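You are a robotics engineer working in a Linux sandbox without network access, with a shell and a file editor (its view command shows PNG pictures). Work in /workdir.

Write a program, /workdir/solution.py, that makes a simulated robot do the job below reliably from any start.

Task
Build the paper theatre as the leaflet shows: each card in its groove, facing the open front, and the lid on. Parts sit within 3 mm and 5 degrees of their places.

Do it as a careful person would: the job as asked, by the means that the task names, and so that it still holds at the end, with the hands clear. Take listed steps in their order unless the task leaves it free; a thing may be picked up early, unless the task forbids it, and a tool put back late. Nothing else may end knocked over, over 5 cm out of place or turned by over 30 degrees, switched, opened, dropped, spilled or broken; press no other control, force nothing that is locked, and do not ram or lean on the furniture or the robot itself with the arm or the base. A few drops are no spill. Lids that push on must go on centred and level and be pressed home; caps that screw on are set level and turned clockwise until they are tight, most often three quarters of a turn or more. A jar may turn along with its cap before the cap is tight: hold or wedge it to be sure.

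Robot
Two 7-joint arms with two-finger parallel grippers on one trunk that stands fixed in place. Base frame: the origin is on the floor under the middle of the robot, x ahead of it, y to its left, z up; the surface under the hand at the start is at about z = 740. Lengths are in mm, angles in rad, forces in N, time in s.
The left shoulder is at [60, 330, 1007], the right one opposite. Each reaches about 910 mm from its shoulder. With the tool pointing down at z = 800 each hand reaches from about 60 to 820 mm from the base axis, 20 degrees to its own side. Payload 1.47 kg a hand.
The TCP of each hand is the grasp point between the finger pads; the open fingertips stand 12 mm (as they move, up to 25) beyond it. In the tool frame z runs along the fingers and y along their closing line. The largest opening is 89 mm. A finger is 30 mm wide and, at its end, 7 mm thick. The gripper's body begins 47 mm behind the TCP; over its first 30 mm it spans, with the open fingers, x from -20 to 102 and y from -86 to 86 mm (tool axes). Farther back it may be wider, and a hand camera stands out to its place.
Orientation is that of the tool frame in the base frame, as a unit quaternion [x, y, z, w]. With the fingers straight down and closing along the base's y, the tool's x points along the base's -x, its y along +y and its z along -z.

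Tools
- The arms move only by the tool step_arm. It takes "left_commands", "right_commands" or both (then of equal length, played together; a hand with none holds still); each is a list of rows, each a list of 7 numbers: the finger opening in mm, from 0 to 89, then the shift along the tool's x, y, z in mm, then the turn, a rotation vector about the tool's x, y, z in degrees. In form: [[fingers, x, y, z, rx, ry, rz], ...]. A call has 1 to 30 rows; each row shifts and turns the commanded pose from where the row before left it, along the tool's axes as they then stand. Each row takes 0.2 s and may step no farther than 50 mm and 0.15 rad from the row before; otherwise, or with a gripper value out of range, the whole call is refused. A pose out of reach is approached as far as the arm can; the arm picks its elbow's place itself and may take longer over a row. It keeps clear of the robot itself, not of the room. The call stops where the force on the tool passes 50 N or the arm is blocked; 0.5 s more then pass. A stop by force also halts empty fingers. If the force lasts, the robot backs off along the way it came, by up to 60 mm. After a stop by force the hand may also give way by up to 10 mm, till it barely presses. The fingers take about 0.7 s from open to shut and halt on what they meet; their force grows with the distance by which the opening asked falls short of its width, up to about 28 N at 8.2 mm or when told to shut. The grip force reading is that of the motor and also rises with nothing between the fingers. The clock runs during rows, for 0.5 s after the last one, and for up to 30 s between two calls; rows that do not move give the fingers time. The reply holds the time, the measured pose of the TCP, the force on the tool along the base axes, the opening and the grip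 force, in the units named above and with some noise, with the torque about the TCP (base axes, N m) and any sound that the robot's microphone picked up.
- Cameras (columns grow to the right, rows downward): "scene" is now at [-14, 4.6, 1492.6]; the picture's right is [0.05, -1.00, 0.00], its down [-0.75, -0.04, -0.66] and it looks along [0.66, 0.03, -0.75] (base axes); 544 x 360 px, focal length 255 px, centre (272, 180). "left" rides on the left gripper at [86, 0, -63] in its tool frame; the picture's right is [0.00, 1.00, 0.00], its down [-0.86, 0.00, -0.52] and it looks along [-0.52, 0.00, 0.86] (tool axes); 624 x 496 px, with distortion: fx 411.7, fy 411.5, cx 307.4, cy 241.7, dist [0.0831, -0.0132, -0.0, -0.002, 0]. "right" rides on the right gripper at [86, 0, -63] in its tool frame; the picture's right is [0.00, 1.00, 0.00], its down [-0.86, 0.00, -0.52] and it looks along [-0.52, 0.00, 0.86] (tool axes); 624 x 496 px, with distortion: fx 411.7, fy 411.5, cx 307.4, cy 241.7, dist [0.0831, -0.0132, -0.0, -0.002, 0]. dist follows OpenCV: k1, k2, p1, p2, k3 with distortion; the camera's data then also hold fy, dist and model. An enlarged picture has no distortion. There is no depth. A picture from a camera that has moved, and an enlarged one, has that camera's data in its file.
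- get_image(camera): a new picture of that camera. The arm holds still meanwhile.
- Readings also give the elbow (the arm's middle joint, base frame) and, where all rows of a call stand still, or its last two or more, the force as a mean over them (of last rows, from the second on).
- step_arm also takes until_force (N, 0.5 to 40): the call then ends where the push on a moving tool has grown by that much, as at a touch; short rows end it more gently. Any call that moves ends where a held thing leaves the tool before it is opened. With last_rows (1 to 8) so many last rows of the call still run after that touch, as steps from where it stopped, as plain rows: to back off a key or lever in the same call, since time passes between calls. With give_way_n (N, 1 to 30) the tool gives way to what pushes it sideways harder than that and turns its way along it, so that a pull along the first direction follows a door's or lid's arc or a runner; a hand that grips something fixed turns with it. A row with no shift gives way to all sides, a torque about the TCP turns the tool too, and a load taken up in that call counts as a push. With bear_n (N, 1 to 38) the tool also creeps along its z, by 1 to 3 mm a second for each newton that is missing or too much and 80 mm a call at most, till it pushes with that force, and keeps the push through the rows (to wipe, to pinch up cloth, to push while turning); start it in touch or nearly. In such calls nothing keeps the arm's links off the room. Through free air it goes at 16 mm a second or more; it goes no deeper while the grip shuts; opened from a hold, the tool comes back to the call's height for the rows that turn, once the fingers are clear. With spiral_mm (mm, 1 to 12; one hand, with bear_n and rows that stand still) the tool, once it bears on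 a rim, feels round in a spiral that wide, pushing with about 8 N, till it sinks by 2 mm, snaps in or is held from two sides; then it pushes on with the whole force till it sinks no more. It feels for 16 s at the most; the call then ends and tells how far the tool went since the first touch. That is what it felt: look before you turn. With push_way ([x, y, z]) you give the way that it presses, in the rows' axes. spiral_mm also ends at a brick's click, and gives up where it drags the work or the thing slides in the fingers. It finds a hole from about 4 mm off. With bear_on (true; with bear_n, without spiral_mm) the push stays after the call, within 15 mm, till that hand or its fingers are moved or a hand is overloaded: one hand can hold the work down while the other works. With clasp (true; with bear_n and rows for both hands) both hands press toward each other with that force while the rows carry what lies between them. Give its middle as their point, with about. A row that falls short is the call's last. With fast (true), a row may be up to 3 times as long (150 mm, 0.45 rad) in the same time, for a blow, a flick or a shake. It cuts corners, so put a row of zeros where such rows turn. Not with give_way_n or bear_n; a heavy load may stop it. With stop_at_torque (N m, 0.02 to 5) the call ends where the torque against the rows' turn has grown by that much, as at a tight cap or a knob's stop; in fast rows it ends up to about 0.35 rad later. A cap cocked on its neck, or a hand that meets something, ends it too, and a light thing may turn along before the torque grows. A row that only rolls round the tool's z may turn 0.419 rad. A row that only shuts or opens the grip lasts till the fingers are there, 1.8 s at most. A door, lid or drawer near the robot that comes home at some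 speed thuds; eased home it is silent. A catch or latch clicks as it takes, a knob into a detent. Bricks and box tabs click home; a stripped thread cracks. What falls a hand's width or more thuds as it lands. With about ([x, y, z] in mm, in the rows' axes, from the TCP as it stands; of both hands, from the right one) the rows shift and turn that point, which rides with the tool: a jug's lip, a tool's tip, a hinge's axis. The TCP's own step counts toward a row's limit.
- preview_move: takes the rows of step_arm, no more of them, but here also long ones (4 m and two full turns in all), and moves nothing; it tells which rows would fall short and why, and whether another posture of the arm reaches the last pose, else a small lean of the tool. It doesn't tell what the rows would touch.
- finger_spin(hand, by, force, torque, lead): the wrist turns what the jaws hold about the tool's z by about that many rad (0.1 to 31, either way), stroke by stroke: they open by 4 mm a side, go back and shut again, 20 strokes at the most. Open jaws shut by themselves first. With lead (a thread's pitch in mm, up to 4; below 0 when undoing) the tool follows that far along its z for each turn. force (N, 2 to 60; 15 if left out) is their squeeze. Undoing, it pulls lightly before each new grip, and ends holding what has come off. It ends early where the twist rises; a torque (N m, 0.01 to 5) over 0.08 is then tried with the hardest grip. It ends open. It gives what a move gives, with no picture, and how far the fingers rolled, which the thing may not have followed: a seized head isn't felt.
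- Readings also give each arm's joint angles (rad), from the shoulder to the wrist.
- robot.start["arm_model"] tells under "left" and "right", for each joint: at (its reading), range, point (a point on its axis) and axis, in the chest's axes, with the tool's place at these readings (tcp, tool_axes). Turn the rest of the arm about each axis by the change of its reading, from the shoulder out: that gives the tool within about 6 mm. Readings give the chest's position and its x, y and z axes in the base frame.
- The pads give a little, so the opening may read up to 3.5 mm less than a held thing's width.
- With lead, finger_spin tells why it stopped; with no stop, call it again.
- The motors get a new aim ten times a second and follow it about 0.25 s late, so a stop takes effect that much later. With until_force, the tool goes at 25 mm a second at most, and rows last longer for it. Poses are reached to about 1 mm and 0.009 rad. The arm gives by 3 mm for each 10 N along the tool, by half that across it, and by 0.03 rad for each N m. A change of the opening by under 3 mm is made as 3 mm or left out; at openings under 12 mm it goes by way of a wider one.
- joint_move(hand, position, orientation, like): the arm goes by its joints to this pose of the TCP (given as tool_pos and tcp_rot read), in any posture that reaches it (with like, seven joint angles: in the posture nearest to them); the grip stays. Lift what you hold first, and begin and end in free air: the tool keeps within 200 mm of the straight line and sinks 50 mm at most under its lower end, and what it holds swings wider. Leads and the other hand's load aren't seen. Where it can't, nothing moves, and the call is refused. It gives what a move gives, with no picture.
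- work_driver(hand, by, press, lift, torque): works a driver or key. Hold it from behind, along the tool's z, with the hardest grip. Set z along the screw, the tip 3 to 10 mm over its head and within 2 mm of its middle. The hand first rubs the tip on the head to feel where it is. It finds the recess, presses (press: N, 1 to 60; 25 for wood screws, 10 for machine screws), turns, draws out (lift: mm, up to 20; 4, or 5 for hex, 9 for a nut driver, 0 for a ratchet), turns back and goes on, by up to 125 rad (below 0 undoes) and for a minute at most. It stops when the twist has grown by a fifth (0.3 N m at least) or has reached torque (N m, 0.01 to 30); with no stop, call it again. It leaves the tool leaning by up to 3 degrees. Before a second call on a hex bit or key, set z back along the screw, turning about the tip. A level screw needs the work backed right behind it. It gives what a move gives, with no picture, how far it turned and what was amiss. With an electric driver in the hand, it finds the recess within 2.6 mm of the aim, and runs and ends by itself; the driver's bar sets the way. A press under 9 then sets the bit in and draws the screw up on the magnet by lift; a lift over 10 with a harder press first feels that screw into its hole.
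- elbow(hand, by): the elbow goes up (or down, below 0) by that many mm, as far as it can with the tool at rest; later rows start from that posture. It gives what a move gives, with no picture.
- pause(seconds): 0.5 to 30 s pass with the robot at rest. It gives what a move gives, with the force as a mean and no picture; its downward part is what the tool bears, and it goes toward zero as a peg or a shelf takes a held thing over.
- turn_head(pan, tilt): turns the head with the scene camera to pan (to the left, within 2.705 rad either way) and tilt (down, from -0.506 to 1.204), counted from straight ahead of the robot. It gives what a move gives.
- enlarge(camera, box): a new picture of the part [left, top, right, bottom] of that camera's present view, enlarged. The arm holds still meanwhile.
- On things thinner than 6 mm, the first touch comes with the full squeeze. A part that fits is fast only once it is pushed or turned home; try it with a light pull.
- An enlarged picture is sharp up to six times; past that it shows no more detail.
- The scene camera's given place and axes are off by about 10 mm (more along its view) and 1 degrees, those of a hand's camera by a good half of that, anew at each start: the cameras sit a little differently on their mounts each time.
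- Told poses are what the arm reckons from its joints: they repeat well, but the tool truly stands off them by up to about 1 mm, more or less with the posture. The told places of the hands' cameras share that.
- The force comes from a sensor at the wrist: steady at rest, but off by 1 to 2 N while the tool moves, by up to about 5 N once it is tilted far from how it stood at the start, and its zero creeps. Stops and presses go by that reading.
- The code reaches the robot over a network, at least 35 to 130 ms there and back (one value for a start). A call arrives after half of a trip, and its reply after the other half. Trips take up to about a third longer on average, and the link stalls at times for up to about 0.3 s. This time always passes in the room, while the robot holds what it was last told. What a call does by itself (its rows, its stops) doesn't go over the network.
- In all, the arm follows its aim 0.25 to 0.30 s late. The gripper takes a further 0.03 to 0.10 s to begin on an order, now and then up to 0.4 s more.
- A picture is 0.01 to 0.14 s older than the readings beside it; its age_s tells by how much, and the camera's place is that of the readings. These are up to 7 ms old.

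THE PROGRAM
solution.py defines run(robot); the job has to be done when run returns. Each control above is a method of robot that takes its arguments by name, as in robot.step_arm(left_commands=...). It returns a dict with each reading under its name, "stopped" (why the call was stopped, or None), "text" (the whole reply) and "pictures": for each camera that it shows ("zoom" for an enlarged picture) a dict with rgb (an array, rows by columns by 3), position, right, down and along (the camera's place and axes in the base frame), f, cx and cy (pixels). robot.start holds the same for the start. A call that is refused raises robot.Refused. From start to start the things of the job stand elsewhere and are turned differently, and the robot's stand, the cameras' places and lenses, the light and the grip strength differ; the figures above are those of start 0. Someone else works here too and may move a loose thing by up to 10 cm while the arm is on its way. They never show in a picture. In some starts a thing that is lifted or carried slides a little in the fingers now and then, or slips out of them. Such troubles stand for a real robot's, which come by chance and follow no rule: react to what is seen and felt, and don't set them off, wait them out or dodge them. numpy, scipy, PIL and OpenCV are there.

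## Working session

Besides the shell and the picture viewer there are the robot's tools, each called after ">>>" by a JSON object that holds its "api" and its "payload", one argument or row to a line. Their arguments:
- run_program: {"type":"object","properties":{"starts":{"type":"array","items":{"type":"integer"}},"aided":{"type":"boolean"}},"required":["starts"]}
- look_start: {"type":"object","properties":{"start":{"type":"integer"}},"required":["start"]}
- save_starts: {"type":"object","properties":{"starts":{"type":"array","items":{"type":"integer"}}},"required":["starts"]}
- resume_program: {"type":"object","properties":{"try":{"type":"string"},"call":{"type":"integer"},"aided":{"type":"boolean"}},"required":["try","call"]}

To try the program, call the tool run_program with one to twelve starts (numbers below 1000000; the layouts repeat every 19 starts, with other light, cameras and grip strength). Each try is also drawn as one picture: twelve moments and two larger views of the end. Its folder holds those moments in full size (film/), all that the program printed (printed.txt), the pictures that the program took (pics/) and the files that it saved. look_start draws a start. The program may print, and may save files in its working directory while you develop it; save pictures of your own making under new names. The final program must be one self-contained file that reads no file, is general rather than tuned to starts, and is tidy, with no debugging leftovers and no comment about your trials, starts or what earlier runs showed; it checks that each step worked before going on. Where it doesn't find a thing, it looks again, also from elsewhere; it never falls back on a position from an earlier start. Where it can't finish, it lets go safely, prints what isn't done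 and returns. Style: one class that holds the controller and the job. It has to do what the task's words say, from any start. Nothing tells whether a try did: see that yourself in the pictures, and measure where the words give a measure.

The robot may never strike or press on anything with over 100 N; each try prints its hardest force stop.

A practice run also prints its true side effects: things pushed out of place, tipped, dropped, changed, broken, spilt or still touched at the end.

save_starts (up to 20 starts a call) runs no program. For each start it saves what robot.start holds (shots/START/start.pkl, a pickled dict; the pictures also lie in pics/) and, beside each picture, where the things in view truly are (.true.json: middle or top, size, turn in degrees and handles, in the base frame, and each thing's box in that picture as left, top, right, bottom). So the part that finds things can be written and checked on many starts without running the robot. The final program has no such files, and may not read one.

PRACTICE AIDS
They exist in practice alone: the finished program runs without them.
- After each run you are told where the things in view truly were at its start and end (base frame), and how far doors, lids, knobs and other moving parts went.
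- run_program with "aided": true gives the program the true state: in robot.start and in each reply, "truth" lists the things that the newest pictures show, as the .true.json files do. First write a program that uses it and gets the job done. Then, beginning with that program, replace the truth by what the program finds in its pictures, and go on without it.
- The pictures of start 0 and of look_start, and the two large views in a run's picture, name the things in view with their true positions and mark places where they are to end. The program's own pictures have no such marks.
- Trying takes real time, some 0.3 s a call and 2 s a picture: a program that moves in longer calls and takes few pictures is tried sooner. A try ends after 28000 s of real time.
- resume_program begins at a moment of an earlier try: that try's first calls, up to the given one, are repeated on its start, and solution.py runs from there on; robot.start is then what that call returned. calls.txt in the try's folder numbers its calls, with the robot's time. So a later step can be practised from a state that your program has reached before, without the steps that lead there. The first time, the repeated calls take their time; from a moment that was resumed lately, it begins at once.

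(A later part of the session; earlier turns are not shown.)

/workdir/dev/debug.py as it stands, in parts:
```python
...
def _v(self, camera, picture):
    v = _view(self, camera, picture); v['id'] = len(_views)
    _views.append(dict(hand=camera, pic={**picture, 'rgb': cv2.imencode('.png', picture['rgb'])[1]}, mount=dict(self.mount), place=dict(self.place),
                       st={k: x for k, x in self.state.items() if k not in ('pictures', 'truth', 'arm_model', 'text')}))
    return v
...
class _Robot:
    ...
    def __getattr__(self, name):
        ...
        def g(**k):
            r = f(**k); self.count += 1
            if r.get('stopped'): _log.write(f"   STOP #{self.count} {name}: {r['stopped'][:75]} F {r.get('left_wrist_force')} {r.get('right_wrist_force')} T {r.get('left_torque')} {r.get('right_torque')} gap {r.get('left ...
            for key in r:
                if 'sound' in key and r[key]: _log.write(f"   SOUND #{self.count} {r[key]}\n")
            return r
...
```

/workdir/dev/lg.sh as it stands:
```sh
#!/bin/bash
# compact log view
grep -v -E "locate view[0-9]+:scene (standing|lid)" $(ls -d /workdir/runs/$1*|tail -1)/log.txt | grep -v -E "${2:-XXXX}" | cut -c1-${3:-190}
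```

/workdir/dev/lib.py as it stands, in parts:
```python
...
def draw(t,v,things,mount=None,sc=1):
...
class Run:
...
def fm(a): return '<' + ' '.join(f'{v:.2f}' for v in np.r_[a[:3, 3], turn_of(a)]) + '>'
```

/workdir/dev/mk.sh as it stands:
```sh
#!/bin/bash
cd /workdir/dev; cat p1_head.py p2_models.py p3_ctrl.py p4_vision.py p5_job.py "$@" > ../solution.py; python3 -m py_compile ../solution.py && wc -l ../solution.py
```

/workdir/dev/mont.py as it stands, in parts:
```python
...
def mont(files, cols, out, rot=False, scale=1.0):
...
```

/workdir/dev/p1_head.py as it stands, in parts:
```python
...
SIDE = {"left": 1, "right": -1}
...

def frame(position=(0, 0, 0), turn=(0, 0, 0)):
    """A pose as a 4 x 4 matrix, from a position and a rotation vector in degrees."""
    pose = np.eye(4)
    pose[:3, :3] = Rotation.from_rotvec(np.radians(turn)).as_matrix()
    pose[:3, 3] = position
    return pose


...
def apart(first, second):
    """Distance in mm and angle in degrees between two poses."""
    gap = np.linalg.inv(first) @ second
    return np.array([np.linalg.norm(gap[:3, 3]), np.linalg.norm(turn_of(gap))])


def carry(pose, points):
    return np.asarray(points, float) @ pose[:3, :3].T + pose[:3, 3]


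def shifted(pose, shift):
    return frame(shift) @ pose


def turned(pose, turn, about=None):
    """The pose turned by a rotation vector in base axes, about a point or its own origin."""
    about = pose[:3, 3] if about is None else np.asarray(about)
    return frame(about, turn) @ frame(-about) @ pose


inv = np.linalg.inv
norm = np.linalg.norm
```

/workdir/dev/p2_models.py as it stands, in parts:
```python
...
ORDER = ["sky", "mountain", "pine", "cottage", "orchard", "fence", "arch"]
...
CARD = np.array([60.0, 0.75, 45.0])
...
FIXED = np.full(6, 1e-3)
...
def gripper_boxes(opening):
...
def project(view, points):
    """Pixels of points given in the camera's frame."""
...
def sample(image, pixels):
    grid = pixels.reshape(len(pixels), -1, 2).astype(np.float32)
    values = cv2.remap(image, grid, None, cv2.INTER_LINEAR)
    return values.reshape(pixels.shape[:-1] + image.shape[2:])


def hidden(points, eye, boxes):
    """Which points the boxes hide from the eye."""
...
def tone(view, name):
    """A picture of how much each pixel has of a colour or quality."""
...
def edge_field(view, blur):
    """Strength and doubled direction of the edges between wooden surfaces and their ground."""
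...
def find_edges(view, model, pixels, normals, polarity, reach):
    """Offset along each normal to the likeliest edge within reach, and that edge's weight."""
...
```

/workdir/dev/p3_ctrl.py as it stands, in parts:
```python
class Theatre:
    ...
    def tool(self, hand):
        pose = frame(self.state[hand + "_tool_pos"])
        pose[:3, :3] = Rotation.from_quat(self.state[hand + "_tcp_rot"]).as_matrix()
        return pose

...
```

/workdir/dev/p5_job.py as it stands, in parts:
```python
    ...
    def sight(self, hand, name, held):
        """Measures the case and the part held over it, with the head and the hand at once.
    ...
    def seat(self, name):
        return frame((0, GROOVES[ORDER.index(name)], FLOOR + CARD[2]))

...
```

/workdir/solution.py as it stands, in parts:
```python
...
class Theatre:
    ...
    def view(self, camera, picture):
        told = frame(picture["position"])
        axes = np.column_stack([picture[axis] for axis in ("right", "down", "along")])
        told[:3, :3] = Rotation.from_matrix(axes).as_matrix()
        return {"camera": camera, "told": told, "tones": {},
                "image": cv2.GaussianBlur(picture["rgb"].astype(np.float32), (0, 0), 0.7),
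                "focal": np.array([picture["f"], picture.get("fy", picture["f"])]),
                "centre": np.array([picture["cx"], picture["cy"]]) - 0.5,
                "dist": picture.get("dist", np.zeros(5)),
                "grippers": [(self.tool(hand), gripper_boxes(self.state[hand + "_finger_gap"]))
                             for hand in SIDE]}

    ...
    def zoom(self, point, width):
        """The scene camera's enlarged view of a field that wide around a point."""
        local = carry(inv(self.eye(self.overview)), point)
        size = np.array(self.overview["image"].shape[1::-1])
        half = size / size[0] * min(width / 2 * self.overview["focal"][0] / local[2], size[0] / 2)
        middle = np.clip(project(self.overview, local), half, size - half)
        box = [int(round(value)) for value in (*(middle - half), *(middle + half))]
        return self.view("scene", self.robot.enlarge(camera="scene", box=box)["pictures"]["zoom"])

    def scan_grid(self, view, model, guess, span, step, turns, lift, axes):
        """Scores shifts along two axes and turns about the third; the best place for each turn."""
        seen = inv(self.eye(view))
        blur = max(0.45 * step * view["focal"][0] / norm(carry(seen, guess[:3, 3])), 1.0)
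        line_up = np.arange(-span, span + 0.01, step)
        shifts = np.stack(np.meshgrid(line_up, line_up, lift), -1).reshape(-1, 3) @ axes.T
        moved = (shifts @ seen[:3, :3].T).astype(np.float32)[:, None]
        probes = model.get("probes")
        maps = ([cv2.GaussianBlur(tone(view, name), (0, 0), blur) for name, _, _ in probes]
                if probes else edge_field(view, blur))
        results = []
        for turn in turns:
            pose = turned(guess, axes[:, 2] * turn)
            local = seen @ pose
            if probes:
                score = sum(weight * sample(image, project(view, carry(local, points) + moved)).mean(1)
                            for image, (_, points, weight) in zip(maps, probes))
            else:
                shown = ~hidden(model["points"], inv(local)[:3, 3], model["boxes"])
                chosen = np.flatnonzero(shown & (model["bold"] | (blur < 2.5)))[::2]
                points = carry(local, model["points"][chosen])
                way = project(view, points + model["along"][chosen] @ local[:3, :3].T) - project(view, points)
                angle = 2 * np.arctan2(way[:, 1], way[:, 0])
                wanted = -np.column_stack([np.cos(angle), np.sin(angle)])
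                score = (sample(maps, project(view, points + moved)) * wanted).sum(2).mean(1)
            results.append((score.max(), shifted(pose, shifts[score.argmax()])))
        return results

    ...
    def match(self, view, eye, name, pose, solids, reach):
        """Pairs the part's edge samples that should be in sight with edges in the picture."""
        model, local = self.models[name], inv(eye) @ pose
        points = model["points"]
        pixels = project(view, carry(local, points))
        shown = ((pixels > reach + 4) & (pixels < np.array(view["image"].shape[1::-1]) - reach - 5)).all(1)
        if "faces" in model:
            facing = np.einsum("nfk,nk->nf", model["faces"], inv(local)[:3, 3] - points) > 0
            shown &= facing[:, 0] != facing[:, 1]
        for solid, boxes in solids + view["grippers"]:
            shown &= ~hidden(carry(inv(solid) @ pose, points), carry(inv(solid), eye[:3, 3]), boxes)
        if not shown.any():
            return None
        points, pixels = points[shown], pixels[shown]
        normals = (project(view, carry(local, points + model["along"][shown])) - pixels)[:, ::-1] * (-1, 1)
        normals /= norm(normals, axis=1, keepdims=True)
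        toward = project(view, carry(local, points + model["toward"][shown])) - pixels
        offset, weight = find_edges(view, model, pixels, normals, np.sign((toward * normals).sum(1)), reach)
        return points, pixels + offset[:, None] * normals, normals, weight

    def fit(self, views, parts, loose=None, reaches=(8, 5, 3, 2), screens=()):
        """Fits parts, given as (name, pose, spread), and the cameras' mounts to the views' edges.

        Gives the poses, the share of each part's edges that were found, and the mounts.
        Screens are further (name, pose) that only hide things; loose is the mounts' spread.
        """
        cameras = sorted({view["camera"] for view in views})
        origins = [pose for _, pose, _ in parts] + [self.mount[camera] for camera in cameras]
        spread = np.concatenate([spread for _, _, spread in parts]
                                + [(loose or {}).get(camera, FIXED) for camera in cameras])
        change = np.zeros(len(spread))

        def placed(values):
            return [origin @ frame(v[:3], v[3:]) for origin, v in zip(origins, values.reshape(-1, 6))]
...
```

>>> {"api": "run_program", "payload": {
  "starts": [3]
}}

```text
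start 3: the program ran to its end; ended at 392 s after 200 calls; force stops 0; side effects: none; picture: runs/013_start3/film.png
truly, at the start (base frame, mm): theatre case middle [615.0, 78.0, 791.0], turned -67.0 degrees; sky card middle [676.0, -262.0, 791.0], turned -92.0 degrees; mountain card middle [579.0, 294.0, 791.0], turned -88.0 degrees; pine card middle [654.0, 437.0, 791.0], turned -88.0 degrees; cottage card middle [581.0, -263.0, 791.0], turned -92.0 degrees; orchard card middle [499.0, 431.0, 791.0], turned -88.0 degrees; fence card middle [631.0, -125.0, 791.0], turned -92.0 degrees; arch card middle [737.0, 300.0, 791.0], turned -88.0 degrees; theatre lid middle [487.0, -129.0, 763.0], turned -92.0 degrees; paper theatre parts board middle [565.0, -188.0, 749.0], turned -92.0 degrees; paper theatre parts board middle [618.0, 366.0, 749.0], turned -88.0 degrees
truly, at the end (base frame, mm): theatre case middle [450.0, 61.0, 791.0], turned -90.0 degrees; sky card middle [491.0, 61.0, 797.0], turned -90.0 degrees; mountain card middle [477.0, 61.0, 797.0], turned -90.0 degrees; pine card middle [462.0, 61.0, 797.0], turned -90.0 degrees; cottage card middle [447.0, 60.0, 797.0], turned -90.0 degrees; orchard card middle [431.0, 60.0, 797.0], turned -90.0 degrees; fence card middle [416.0, 61.0, 797.0], turned -90.0 degrees; arch card middle [402.0, 61.0, 797.0], turned -90.0 degrees; theatre lid middle [450.0, 61.0, 852.0], turned -90.0 degrees; paper theatre parts board middle [618.0, 366.0, 749.0], turned -88.0 degrees; paper theatre parts board middle [565.0, -188.0, 749.0], turned -92.0 degrees
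```

```bash
cd /workdir/dev; ./lg.sh 013 "locate view.*scene|grip" | tail -n +19
```

```text
101.7 #46 calibrate_head -> True
106.8 #51 locate view22:right standing sky -> [0.91 <676.76 -262.31 790.41 1.22 -1.24 -92.44>]
119.1 #58 sight sky [0.93 0.76] <1.67 42.39 179.28 0.03 4.13 0.17> <-0.82 1.47 49.78 -0.19 179.98 0.15> <450.68 60.33 739.85 -0.05 0.03 -90.04>
121.4 #61 sight sky [0.89 0.74] <1.27 41.83 156.62 0.10 4.21 0.33> <-0.61 1.48 50.43 0.10 179.98 0.07> <450.55 60.18 739.69 -0.12 -0.02 -90.02>
137.8 #67 seated sky [0.92 0.84] <0.01 41.96 57.24 -0.07 0.09 -0.00>
141.9 #69 locate view28:left standing mountain -> [0.96 <580.22 294.18 791.39 1.42 -1.27 -87.69>]
153.4 #76 sight mountain [0.93 0.90] <2.28 27.27 177.94 -0.23 3.55 -0.38> <0.02 -0.74 50.51 -179.87 -0.37 0.17> <450.35 60.55 740.07 -0.05 0.03 -90.02>
155.6 #79 sight mountain [0.93 0.93] <1.67 26.38 157.22 -0.29 3.94 0.24> <0.11 -0.50 50.37 179.95 -0.02 -0.16> <450.59 60.36 740.02 -0.05 -0.05 -89.98>
171.4 #85 seated mountain [0.92 1.00] <0.03 26.96 57.81 -0.05 -0.09 -0.01>
175.1 #87 locate view34:left standing pine -> [0.93 <654.50 436.95 791.13 1.26 -1.29 -87.71>]
187.5 #94 sight pine [0.92 0.89] <0.83 12.53 178.65 0.07 4.02 -0.19> <-0.96 -0.64 50.71 -179.98 -0.35 -0.54> <450.56 60.03 740.10 -0.01 -0.04 -90.12>
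189.8 #97 sight pine [0.92 0.92] <2.06 11.02 157.48 -0.06 4.10 0.10> <-0.77 -0.35 50.10 179.87 -0.10 0.65> <450.65 60.02 740.06 -0.02 -0.04 -90.11>
205.8 #103 seated pine [0.93 0.81] <0.03 11.95 57.25 -0.04 -0.27 -0.01>
210.0 #105 locate view40:right standing cottage -> [0.93 <581.66 -263.57 790.45 1.20 -1.38 -92.41>]
222.3 #112 sight cottage [0.93 0.77] <1.31 -1.66 178.79 0.03 4.16 0.19> <0.01 0.98 50.17 -0.07 179.98 0.40> <450.60 59.88 739.77 -0.07 0.00 -90.22>
224.5 #115 sight cottage [0.93 0.79] <1.46 -2.93 157.32 0.04 4.14 0.31> <-0.18 1.29 50.29 0.10 179.94 0.42> <450.76 59.61 739.61 -0.11 0.00 -90.23>
241.0 #121 seated cottage [0.93 0.88] <0.02 -3.03 57.24 -0.04 0.15 -0.01>
244.9 #123 locate view46:left standing orchard -> [0.96 <499.73 431.11 791.16 1.25 -1.21 -87.71>]
257.2 #130 sight orchard [0.93 0.90] <1.70 -17.69 178.12 0.05 3.73 -0.27> <-0.69 -1.00 50.48 179.99 0.43 -0.16> <450.72 60.27 740.16 0.00 -0.02 -90.08>
259.5 #133 sight orchard [0.95 0.92] <1.81 -18.46 157.83 -0.09 4.03 0.52> <-0.38 -0.59 50.10 179.91 -0.10 0.39> <450.61 60.05 739.99 -0.05 -0.03 -90.13>
275.4 #139 seated orchard [0.93 0.70] <0.01 -18.03 56.67 -0.01 0.04 -0.01>
280.9 #141 locate view52:right standing fence -> [0.96 <632.45 -125.31 790.99 1.20 -1.25 -92.41>]
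292.4 #148 sight fence [0.95 0.81] <0.95 -31.75 179.18 -0.36 4.17 -0.26> <-0.14 0.98 50.56 -0.40 179.96 0.30> <450.74 59.87 739.63 -0.14 0.01 -90.23>
294.6 #151 sight fence [0.93 0.85] <1.09 -32.13 157.79 0.06 3.96 -0.29> <-0.13 1.12 50.20 -0.40 179.76 0.42> <450.90 59.99 739.48 -0.13 0.03 -90.19>
311.1 #157 seated fence [0.96 0.81] <0.02 -33.08 57.19 -0.07 -0.28 -0.00>
316.2 #159 locate view58:left standing arch -> [0.91 <738.11 300.25 791.32 -2.20 2.19 -87.63>]
328.6 #166 sight arch [0.94 0.94] <0.56 -47.73 177.49 -0.31 3.92 0.11> <-1.01 -0.24 49.92 179.76 -0.34 0.34> <450.58 60.02 739.95 -0.05 -0.04 -90.05>
330.9 #169 sight arch [0.94 0.94] <1.01 -48.00 156.20 0.12 3.95 0.00> <-1.01 -0.46 50.03 179.80 -0.01 0.01> <450.76 60.10 740.06 -0.04 -0.04 -90.07>
346.8 #175 seated arch [0.98 0.91] <0.01 -48.05 57.45 -0.05 -0.25 0.00>
353.3 #177 locate view64:right lid -> [1.00 <487.94 -129.56 757.58 -0.11 0.15 -92.46>]
365.9 #184 locate view66:right lid -> [0.77 <455.05 57.82 889.11 0.19 4.80 -89.87>]
365.9 #184 sight lid [0.96 0.97] <2.12 4.20 149.17 -2.77 3.12 0.52> <0.49 0.13 26.44 -109.72 -142.61 -0.08> <450.40 60.07 739.95 -0.11 0.17 -90.43>
368.3 #187 locate view68:right lid -> [0.77 <454.25 56.86 866.52 -0.13 5.17 -90.34>]
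368.3 #187 sight lid [0.68 0.96] <-1.30 7.83 126.39 -3.48 3.03 3.78> <0.33 0.37 26.44 -109.83 -142.53 0.02> <446.36 56.21 740.12 0.03 0.02 -94.17>
370.2 #190 locate view70:right lid -> [0.78 <449.58 53.50 865.91 0.42 4.88 -94.11>]
370.2 #190 sight lid [0.91 0.97] <6.23 -1.22 125.94 -2.70 3.29 -3.75> <0.50 0.33 26.61 -109.86 -142.45 -0.07> <450.59 59.80 739.98 -0.06 0.12 -90.40>
372.1 #193 locate view72:right lid -> [0.77 <453.90 56.69 866.06 0.14 5.00 -90.54>]
372.1 #193 sight lid [0.93 0.96] <3.31 3.19 126.13 -2.96 3.23 -0.30> <0.51 0.26 26.37 -109.64 -142.47 -0.12> <450.43 60.13 739.95 -0.07 0.15 -90.29>
382.5 #196 lid down <-0.98 0.50 107.08 -0.13 0.25 -0.18>
387.2 #199 locate view73:right lid -> [1.00 <450.50 60.97 846.29 -0.22 0.46 -90.44>]
387.2 #199 lid on 1.00 <-0.94 -0.19 106.33 -0.29 0.10 -0.15>
real 363
```

View /workdir/runs/013_start3/film.png

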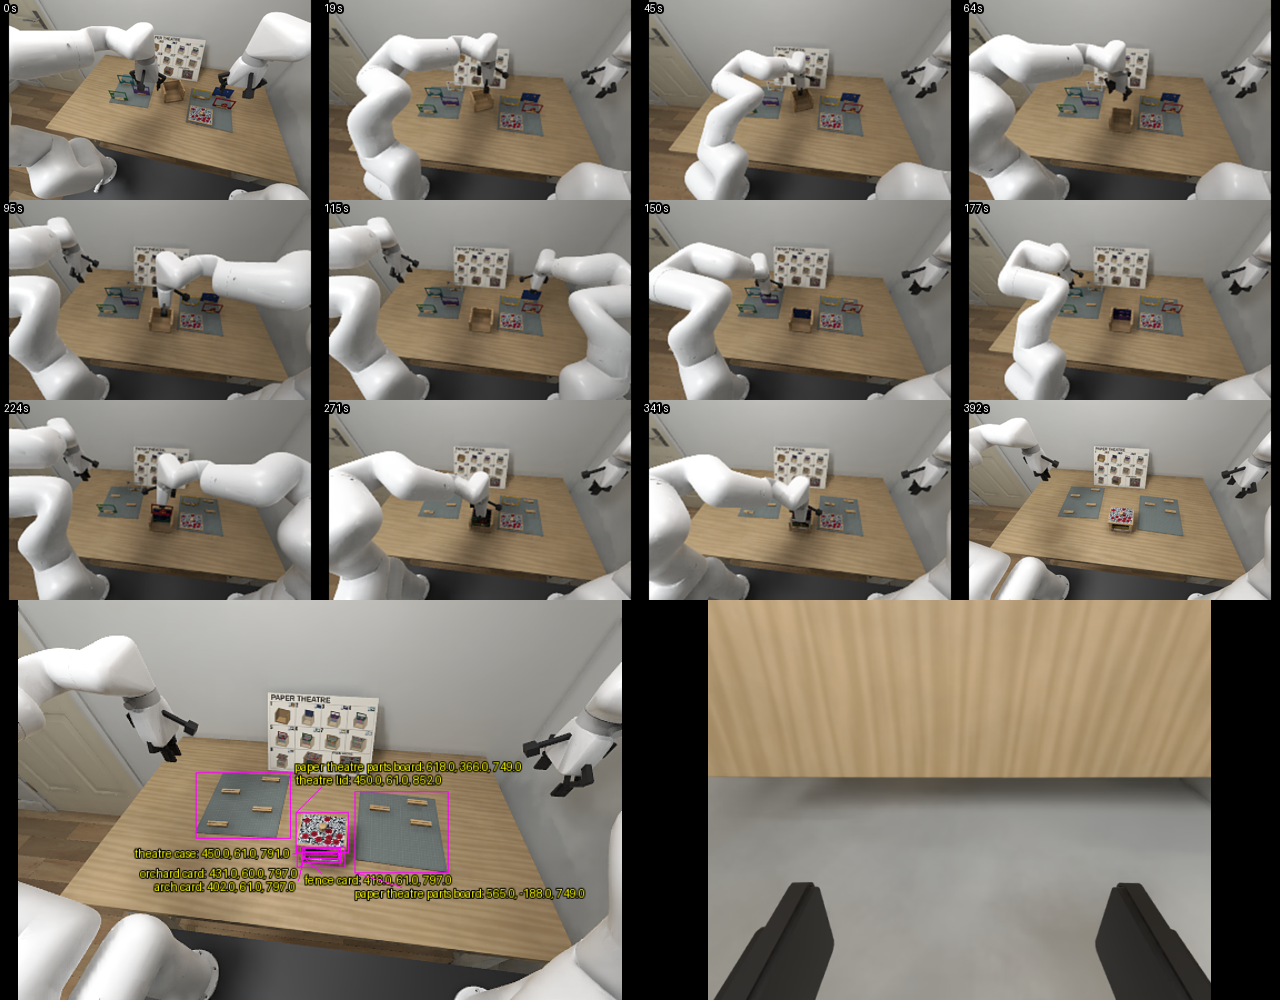

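```bash
cd /workdir/dev; grep -A3 -B1 STOP ../runs/013_start3/log.txt | cut -c1-220; cat > p4_vision.py <<'E'

    # --------------------------------------------------------------- cameras

    def view(self, camera, picture):
        told = frame(picture["position"])
        axes = np.column_stack([picture[axis] for axis in ("right", "down", "along")])
        told[:3, :3] = Rotation.from_matrix(axes).as_matrix()
        return {"camera": camera, "told": told, "tones": {},
                "image": cv2.GaussianBlur(picture["rgb"].astype(np.float32), (0, 0), 0.7),
                "focal": np.array([picture["f"], picture.get("fy", picture["f"])]),
                "centre": np.array([picture["cx"], picture["cy"]]) - 0.5,
                "dist": picture.get("dist", np.zeros(5)),
                "grippers": [(self.tool(hand), gripper_boxes(self.state[hand + "_finger_gap"]))
                             for hand in SIDE]}

    def look(self, camera):
        return self.view(camera, self.robot.get_image(camera=camera)["pictures"][camera])

    def eye(self, view):
        return view["told"] @ self.mount[view["camera"]]

    def zoom(self, point, width):
        """The scene camera's enlarged view of a field that wide around a point."""
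        local = carry(inv(self.eye(self.overview)), point)
        size = np.array(self.overview["image"].shape[1::-1])
        half = size / size[0] * min(width / 2 * self.overview["focal"][0] / local[2], size[0] / 2)
        middle = np.clip(project(self.overview, local), half, size - half)
        box = [int(round(value)) for value in (*(middle - half), *(middle + half))]
        return self.view("scene", self.robot.enlarge(camera="scene", box=box)["pictures"]["zoom"])

    def in_sight(self, view, eye, name, pose, things):
        """Which of a part's edge samples are not hidden by the things or by the grippers."""
        points = carry(pose, self.models[name]["points"])
        solids = [(at, self.models[thing]["boxes"]) for thing, at in things] + view["grippers"]
        return ~np.any([hidden(carry(inv(at), points), carry(inv(at), eye[:3, 3]), boxes)
                        for at, boxes in solids], 0)

    def scan(self, view, name, guess, span, step, turns, axes, screens):
        """Scores shifts along two axes and turns about the third; the best place for each turn."""
        model, seen = self.models[name], inv(self.eye(view))
        blur = max(0.45 * step * view["focal"][0] / norm(carry(seen, guess[:3, 3])), 1.0)
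        line_up = np.arange(-span, span + 0.01, step)
        shifts = np.stack(np.meshgrid(line_up, line_up), -1).reshape(-1, 2) @ axes[:, :2].T
        moved = (shifts @ seen[:3, :3].T).astype(np.float32)[:, None]
        probes = model.get("probes")
        maps = ([cv2.GaussianBlur(tone(view, colour), (0, 0), blur) for colour, _, _ in probes]
                if probes else edge_field(view, blur))
        results = []
        for turn in turns:
            pose = turned(guess, axes[:, 2] * turn)
            local = seen @ pose
            if probes:
                score = sum(weight * sample(image, project(view, carry(local, points) + moved)).mean(1)
                            for image, (_, points, weight) in zip(maps, probes))
            else:
                shown = self.in_sight(view, self.eye(view), name, pose, [(name, pose), *screens])
                chosen = np.flatnonzero(shown & (model["bold"] | (blur < 2.5)))[::2]
                if len(chosen) < 8:
                    continue
                points = carry(local, model["points"][chosen])
                way = project(view, points + model["along"][chosen] @ local[:3, :3].T) - project(view, points)
                angle = 2 * np.arctan2(way[:, 1], way[:, 0])
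                wanted = -np.column_stack([np.cos(angle), np.sin(angle)])
                score = (sample(maps, project(view, points + moved)) * wanted).sum(2).mean(1)
            results.append((score.max(), shifted(pose, shifts[score.argmax()])))
        return sorted(results, key=lambda result: -result[0])

    def locate(self, view, name, guess, span, swing, spread, lifts=(0,), axes=np.eye(3), screens=()):
        """Looks for a part within span mm and swing degrees of a guess.

        Gives how sure the find is, from 0 to 1, and the pose that fits the picture best.
        """
        step = 8.0 if span > 60 else 4.0
        turns = np.linspace(-swing, swing, 2 * int(np.ceil(swing / (7.5 if swing > 30 else 5.0))) + 1)
        found = self.scan(view, name, guess, 0, 2.0, [0], axes, screens)
        for lift in lifts:
            picked = []
            for _, pose in self.scan(view, name, shifted(guess, axes[:, 2] * lift), span, step, turns, axes, screens):
                if len(picked) < 3 and all((apart(other, pose) > (15, 16)).any() for other in picked):
                    picked.append(pose)
                    found += self.scan(view, name, pose, step + 2, 2.0, range(-6, 7, 2), axes, screens)[:1]
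        top = max([0] + [score for score, _ in found])
        best = 0.0, guess
        for score, pose in found:
            if score > 0.65 * top:
                (pose,), (share,), _ = self.fit([view], [(name, pose, spread)], screens=screens)
                sure = share * min(score / self.models[name]["full"], 1.0)
                best = max(best, (sure, pose), key=lambda result: result[0])
        return best

    def match(self, view, eye, name, pose, things, reach):
        """Pairs the part's edge samples that should be in sight with edges in the picture."""
        model, local = self.models[name], inv(eye) @ pose
        points = model["points"]
        pixels = project(view, carry(local, points))
        shown = ((pixels > reach + 4) & (pixels < np.array(view["image"].shape[1::-1]) - reach - 5)).all(1)
        shown &= self.in_sight(view, eye, name, pose, things)
        if "faces" in model:
            facing = np.einsum("nfk,nk->nf", model["faces"], inv(local)[:3, 3] - points) > 0
            shown &= facing[:, 0] != facing[:, 1]
        if not shown.any():
            return None
        points, pixels = points[shown], pixels[shown]
        normals = (project(view, carry(local, points + model["along"][shown])) - pixels)[:, ::-1] * (-1, 1)
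        normals /= norm(normals, axis=1, keepdims=True) + 1e-9
        toward = project(view, carry(local, points + model["toward"][shown])) - pixels
        offset, weight = find_edges(view, model, pixels, normals, np.sign((toward * normals).sum(1)), reach)
        return points, pixels + offset[:, None] * normals, normals, weight

    def fit(self, views, parts, loose=None, reaches=(8, 5, 3, 2), screens=()):
        """Fits parts, given as (name, pose, spread), and the cameras' mounts to the views' edges.

        Gives the poses, the share of each part's edges that were found, and the mounts.
        Screens are further (name, pose) that only hide things; loose is the mounts' spread.
        """
        cameras = sorted({view["camera"] for view in views})
        origins = [pose for _, pose, _ in parts] + [self.mount[camera] for camera in cameras]
        spread = np.concatenate([spread for _, _, spread in parts]
                                + [(loose or {}).get(camera, FIXED) for camera in cameras])
        change = np.zeros(len(spread))

        def placed(values):
            return [origin @ frame(v[:3], v[3:]) for origin, v in zip(origins, values.reshape(-1, 6))]

        def eye_of(view, poses):
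            return view["told"] @ poses[len(parts) + cameras.index(view["camera"])]

        def misses(values):
            poses = placed(values)
            return np.concatenate([
                ((project(view, carry(inv(eye_of(view, poses)) @ poses[i], points)) - pixels) * normals).sum(1)
                for view, i, (points, pixels, normals, _) in pairs])

        for reach in reaches:
            poses = placed(change)
            things = [(part[0], pose) for part, pose in zip(parts, poses)] + list(screens)
            pairs = [(view, i, self.match(view, eye_of(view, poses), part[0], poses[i], things, reach))
                     for view in views for i, part in enumerate(parts)]
            pairs = [pair for pair in pairs if pair[2] is not None]
            if not pairs:
                return origins[:len(parts)], [0.0] * len(parts), self.mount
            strength = np.concatenate([pair[2][3] for pair in pairs])
            miss = misses(change)
            slopes = np.column_stack([(misses(change + nudge) - miss) / 0.01
                                      for nudge in np.eye(len(change)) * 0.01])
            step = np.zeros(len(change))
            for scale in (0.5 * reach, 0.35 * reach, 0.25 * reach, 0.25 * reach):
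                weight = strength / (1 + ((miss + slopes @ step) / scale) ** 2) ** 2 / 0.5
                step = -np.linalg.solve(slopes.T @ (slopes * weight[:, None]) + np.diag(spread ** -2.0),
                                        slopes.T @ (miss * weight) + change / spread ** 2)
            change += step
        good = (np.abs(misses(change)) < 1.2) & (strength > 0)
        owner = np.concatenate([np.full(len(pair[2][3]), pair[1]) for pair in pairs])
        shares = [good[owner == i].sum() / max((owner == i).sum(), 20) for i in range(len(parts))]
        poses = placed(change)
        return poses[:len(parts)], shares, {**self.mount, **dict(zip(cameras, poses[len(parts):]))}
E
sed -i 's/solids=\[(p,t.models\[n\]\[.boxes.\]) for n,p in things\]/solids=things/' lib.py
cat > t6.py <<'E'
from lib import *
R=Run('013'); t=R.t; ims=[]
for n in ORDER: t.models["case"]["boxes"].append(carry(t.seat(n), [-CARD, CARD]))
t.note=lambda *a: print(*[fm(x) if getattr(x,'shape',0)==(4,4) else x for x in a])
held=frame((0.49,0.13,26.44),(-109.72,-142.61,-0.08))
for i in (65,67,69,71):
    vs=[R(i),R(i+1)]; t.zoom=lambda *a:vs[0]; t.look=lambda *a:vs[1]
    h=t.sight('right','lid',held)
    if i==67: ims+=[draw(t,v,[('case',t.place['case']),('lid',t.tool('right')@h)],None,1.5) for v in vs]
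mont(ims,2,'m.png')
E
python3 t6.py; ./mk.sh debug.py
```

```text
sight lid [np.float64(0.9555555555555556), np.float64(0.968944099378882)] <2.12 4.20 149.17 -2.77 3.13 0.52> <0.49 0.14 26.44 -109.71 -142.61 -0.09> <450.40 60.07 739.95 -0.11 0.17 -90.43>
sight lid [np.float64(0.941747572815534), np.float64(0.9625)] <2.94 3.64 126.46 -3.23 3.19 -0.09> <0.33 0.39 26.43 -109.81 -142.52 0.00> <450.30 59.83 740.06 -0.11 0.12 -90.30>
sight lid [np.float64(0.9150943396226415), np.float64(0.96875)] <6.24 -1.21 125.94 -2.70 3.30 -3.75> <0.50 0.35 26.61 -109.85 -142.44 -0.08> <450.59 59.80 739.98 -0.06 0.12 -90.40>
sight lid [np.float64(0.9306930693069307), np.float64(0.9625)] <3.30 3.18 126.13 -2.96 3.21 -0.30> <0.50 0.24 26.38 -109.65 -142.48 -0.10> <450.44 60.12 739.94 -0.07 0.14 -90.29>
955 ../solution.py
```

View /workdir/dev/m.png

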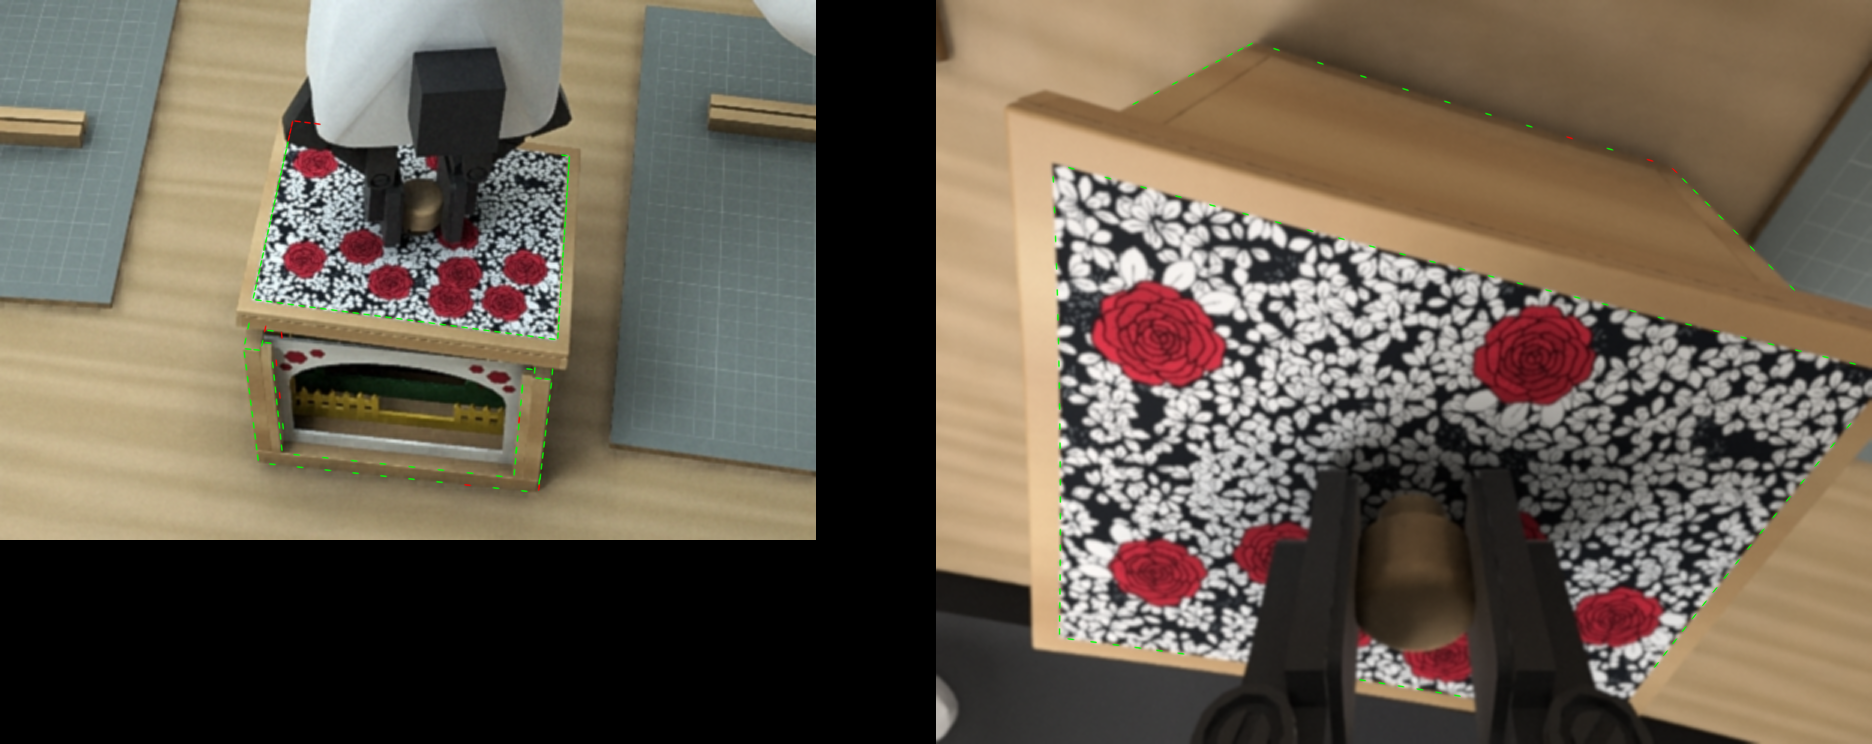

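```bash
cd /workdir/runs/013_start3; tail -8 calls.txt | cut -c1-400; ls; cp /workdir/solution.py /workdir/dev/backup_v1.py
```

```text
193 372.4 s get_image
194 375.1 s step_arm
195 378.8 s step_arm
196 382.5 s step_arm
197 385.1 s step_arm
198 387.2 s step_arm
199 387.3 s get_image
200 391.5 s step_arm
calls.txt
film
film.png
log.txt
pics
printed.txt
solution.py
views.pkl
```

>>> {"api": "run_program", "payload": {
  "starts": [100,101,102,103,104,105]
}}

```text
start 100: the program ran to its end; ended at 389 s after 196 calls; force stops 0; side effects: none; picture: runs/014_start100/film.png
truly, at the start (base frame, mm): theatre case middle [712.0, 101.0, 791.0], turned 119.0 degrees; sky card middle [825.0, -277.0, 791.0], turned -83.0 degrees; mountain card middle [660.0, 320.0, 791.0], turned -93.0 degrees; pine card middle [747.0, 455.0, 791.0], turned -93.0 degrees; cottage card middle [732.0, -294.0, 791.0], turned -83.0 degrees; orchard card middle [592.0, 464.0, 791.0], turned -93.0 degrees; fence card middle [758.0, -149.0, 791.0], turned -83.0 degrees; arch card middle [818.0, 311.0, 791.0], turned -93.0 degrees; theatre lid middle [617.0, -178.0, 763.0], turned -83.0 degrees; paper theatre parts board middle [703.0, -222.0, 749.0], turned -83.0 degrees
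truly, at the end (base frame, mm): theatre case middle [449.0, 31.0, 791.0], turned -90.0 degrees; sky card middle [491.0, 31.0, 797.0], turned -90.0 degrees; mountain card middle [476.0, 31.0, 797.0], turned -90.0 degrees; pine card middle [461.0, 30.0, 797.0], turned -90.0 degrees; cottage card middle [446.0, 31.0, 797.0], turned -90.0 degrees; orchard card middle [431.0, 31.0, 797.0], turned -90.0 degrees; fence card middle [416.0, 30.0, 797.0], turned -90.0 degrees; arch card middle [401.0, 31.0, 797.0], turned -90.0 degrees; theatre lid middle [450.0, 30.0, 852.0], turned -90.0 degrees; paper theatre parts board middle [702.0, 387.0, 749.0], turned -92.0 degrees; paper theatre parts board middle [697.0, -223.0, 749.0], turned -82.0 degrees

start 101: the program ran to its end; ended at 389 s after 195 calls; force stops 0; side effects: none; picture: runs/014_start101/film.png
truly, at the start (base frame, mm): theatre case middle [608.0, 122.0, 791.0], turned 88.0 degrees; sky card middle [705.0, -291.0, 791.0], turned -90.0 degrees; mountain card middle [563.0, 312.0, 791.0], turned -90.0 degrees; pine card middle [642.0, 453.0, 791.0], turned -90.0 degrees; cottage card middle [610.0, -296.0, 791.0], turned -90.0 degrees; orchard card middle [487.0, 452.0, 791.0], turned -90.0 degrees; fence card middle [656.0, -156.0, 791.0], turned -90.0 degrees; arch card middle [721.0, 313.0, 791.0], turned -90.0 degrees; theatre lid middle [512.0, -166.0, 763.0], turned -90.0 degrees; paper theatre parts board middle [592.0, -221.0, 749.0], turned -90.0 degrees; paper theatre parts board middle [604.0, 382.0, 749.0], turned -90.0 degrees
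truly, at the end (base frame, mm): theatre case middle [450.0, 30.0, 791.0], turned -90.0 degrees; sky card middle [491.0, 30.0, 797.0], turned -89.0 degrees; mountain card middle [477.0, 30.0, 797.0], turned -90.0 degrees; pine card middle [462.0, 30.0, 797.0], turned -89.0 degrees; cottage card middle [447.0, 31.0, 797.0], turned -90.0 degrees; orchard card middle [431.0, 30.0, 797.0], turned -90.0 degrees; fence card middle [417.0, 30.0, 797.0], turned -90.0 degrees; arch card middle [401.0, 30.0, 797.0], turned -90.0 degrees; theatre lid middle [450.0, 30.0, 852.0], turned -90.0 degrees; paper theatre parts board middle [604.0, 382.0, 749.0], turned -89.0 degrees; paper theatre parts board middle [591.0, -221.0, 749.0], turned -90.0 degrees

start 102: the program ran to its end; ended at 183 s after 93 calls; force stops 0; side effects: none; picture: runs/014_start102/film.png
truly, at the start (base frame, mm): theatre case middle [649.0, 111.0, 791.0], turned -41.0 degrees; sky card middle [712.0, -306.0, 791.0], turned -101.0 degrees; mountain card middle [615.0, 307.0, 791.0], turned -91.0 degrees; pine card middle [698.0, 445.0, 791.0], turned -91.0 degrees; cottage card middle [618.0, -292.0, 791.0], turned -101.0 degrees; orchard card middle [543.0, 448.0, 791.0], turned -91.0 degrees; fence card middle [690.0, -164.0, 791.0], turned -101.0 degrees; arch card middle [773.0, 304.0, 791.0], turned -91.0 degrees; theatre lid middle [547.0, -146.0, 763.0], turned -101.0 degrees; paper theatre parts board middle [614.0, -215.0, 749.0], turned -101.0 degrees; paper theatre parts board middle [658.0, 376.0, 749.0], turned -91.0 degrees
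truly, at the end (base frame, mm): theatre case middle [439.0, 39.0, 791.0], turned -90.0 degrees; sky card middle [481.0, 40.0, 797.0], turned -90.0 degrees; mountain card middle [466.0, 40.0, 797.0], turned -90.0 degrees; pine card middle [548.0, 50.0, 741.0], turned -92.0 degrees; cottage card middle [618.0, -292.0, 791.0], turned -101.0 degrees; orchard card middle [543.0, 448.0, 791.0], turned -91.0 degrees; fence card middle [690.0, -164.0, 791.0], turned -101.0 degrees; arch card middle [773.0, 304.0, 791.0], turned -91.0 degrees; theatre lid middle [547.0, -146.0, 763.0], turned -101.0 degrees; paper theatre parts board middle [614.0, -215.0, 749.0], turned -101.0 degrees
RuntimeError: the pine slipped out of the fingers

start 103: the program ran to its end; ended at 394 s after 195 calls; force stops 0; side effects: none; picture: runs/014_start103/film.png
truly, at the start (base frame, mm): theatre case middle [589.0, 114.0, 791.0], turned -29.0 degrees; sky card middle [700.0, -297.0, 791.0], turned -97.0 degrees; mountain card middle [560.0, 286.0, 791.0], turned -88.0 degrees; pine card middle [634.0, 429.0, 791.0], turned -88.0 degrees; cottage card middle [605.0, -289.0, 791.0], turned -97.0 degrees; orchard card middle [480.0, 423.0, 791.0], turned -88.0 degrees; fence card middle [668.0, -156.0, 791.0], turned -97.0 degrees; arch card middle [718.0, 292.0, 791.0], turned -88.0 degrees; theatre lid middle [524.0, -148.0, 763.0], turned -97.0 degrees; paper theatre parts board middle [599.0, 358.0, 749.0], turned -88.0 degrees
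truly, at the end (base frame, mm): theatre case middle [450.0, 38.0, 791.0], turned -90.0 degrees; sky card middle [492.0, 38.0, 797.0], turned -90.0 degrees; mountain card middle [477.0, 38.0, 797.0], turned -90.0 degrees; pine card middle [462.0, 38.0, 797.0], turned -90.0 degrees; cottage card middle [447.0, 38.0, 797.0], turned -90.0 degrees; orchard card middle [432.0, 38.0, 797.0], turned -90.0 degrees; fence card middle [417.0, 39.0, 797.0], turned -90.0 degrees; arch card middle [402.0, 38.0, 797.0], turned -90.0 degrees; theatre lid middle [451.0, 38.0, 852.0], turned -90.0 degrees; paper theatre parts board middle [599.0, 358.0, 749.0], turned -88.0 degrees; paper theatre parts board middle [595.0, -213.0, 749.0], turned -97.0 degrees

start 104: the program ran to its end; ended at 280 s after 133 calls; force stops 0; side effects: none; picture: runs/014_start104/film.png
truly, at the start (base frame, mm): theatre case middle [650.0, 60.0, 791.0], turned 3.0 degrees; sky card middle [702.0, -240.0, 791.0], turned -68.0 degrees; mountain card middle [561.0, 268.0, 791.0], turned -80.0 degrees; pine card middle [615.0, 419.0, 791.0], turned -80.0 degrees; cottage card middle [616.0, -280.0, 791.0], turned -68.0 degrees; orchard card middle [463.0, 392.0, 791.0], turned -80.0 degrees; fence card middle [606.0, -133.0, 791.0], turned -68.0 degrees; arch card middle [717.0, 295.0, 791.0], turned -80.0 degrees; theatre lid middle [468.0, -212.0, 763.0], turned -64.0 degrees; paper theatre parts board middle [571.0, -217.0, 749.0], turned -68.0 degrees
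truly, at the end (base frame, mm): theatre case middle [451.0, 29.0, 791.0], turned -90.0 degrees; sky card middle [493.0, 30.0, 797.0], turned -90.0 degrees; mountain card middle [477.0, 30.0, 797.0], turned -90.0 degrees; pine card middle [462.0, 29.0, 797.0], turned -90.0 degrees; cottage card middle [660.0, -258.0, 759.0], turned -65.0 degrees; orchard card middle [463.0, 392.0, 791.0], turned -80.0 degrees; fence card middle [606.0, -133.0, 791.0], turned -68.0 degrees; arch card middle [717.0, 295.0, 791.0], turned -80.0 degrees; theatre lid middle [468.0, -212.0, 763.0], turned -64.0 degrees; paper theatre parts board middle [571.0, -217.0, 749.0], turned -68.0 degrees; paper theatre parts board middle [589.0, 344.0, 749.0], turned -80.0 degrees
RuntimeError: the cottage slipped out of the fingers

start 105: the program ran to its end; ended at 389 s after 195 calls; force stops 0; side effects: none; picture: runs/014_start105/film.png
truly, at the start (base frame, mm): theatre case middle [688.0, 86.0, 791.0], turned 98.0 degrees; sky card middle [729.0, -320.0, 791.0], turned -93.0 degrees; mountain card middle [607.0, 260.0, 791.0], turned -88.0 degrees; pine card middle [682.0, 402.0, 791.0], turned -88.0 degrees; cottage card middle [634.0, -321.0, 791.0], turned -93.0 degrees; orchard card middle [527.0, 397.0, 791.0], turned -88.0 degrees; fence card middle [686.0, -183.0, 791.0], turned -93.0 degrees; arch card middle [765.0, 265.0, 791.0], turned -88.0 degrees; theatre lid middle [522.0, -187.0, 763.0], turned -66.0 degrees
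truly, at the end (base frame, mm): theatre case middle [451.0, 31.0, 791.0], turned -90.0 degrees; sky card middle [493.0, 32.0, 797.0], turned -90.0 degrees; mountain card middle [478.0, 31.0, 797.0], turned -90.0 degrees; pine card middle [463.0, 32.0, 797.0], turned -90.0 degrees; cottage card middle [448.0, 32.0, 797.0], turned -90.0 degrees; orchard card middle [433.0, 31.0, 797.0], turned -90.0 degrees; fence card middle [418.0, 31.0, 797.0], turned -90.0 degrees; arch card middle [403.0, 32.0, 797.0], turned -90.0 degrees; theatre lid middle [452.0, 32.0, 852.0], turned -90.0 degrees; paper theatre parts board middle [645.0, 331.0, 749.0], turned -88.0 degrees; paper theatre parts board middle [618.0, -245.0, 749.0], turned -93.0 degrees
```

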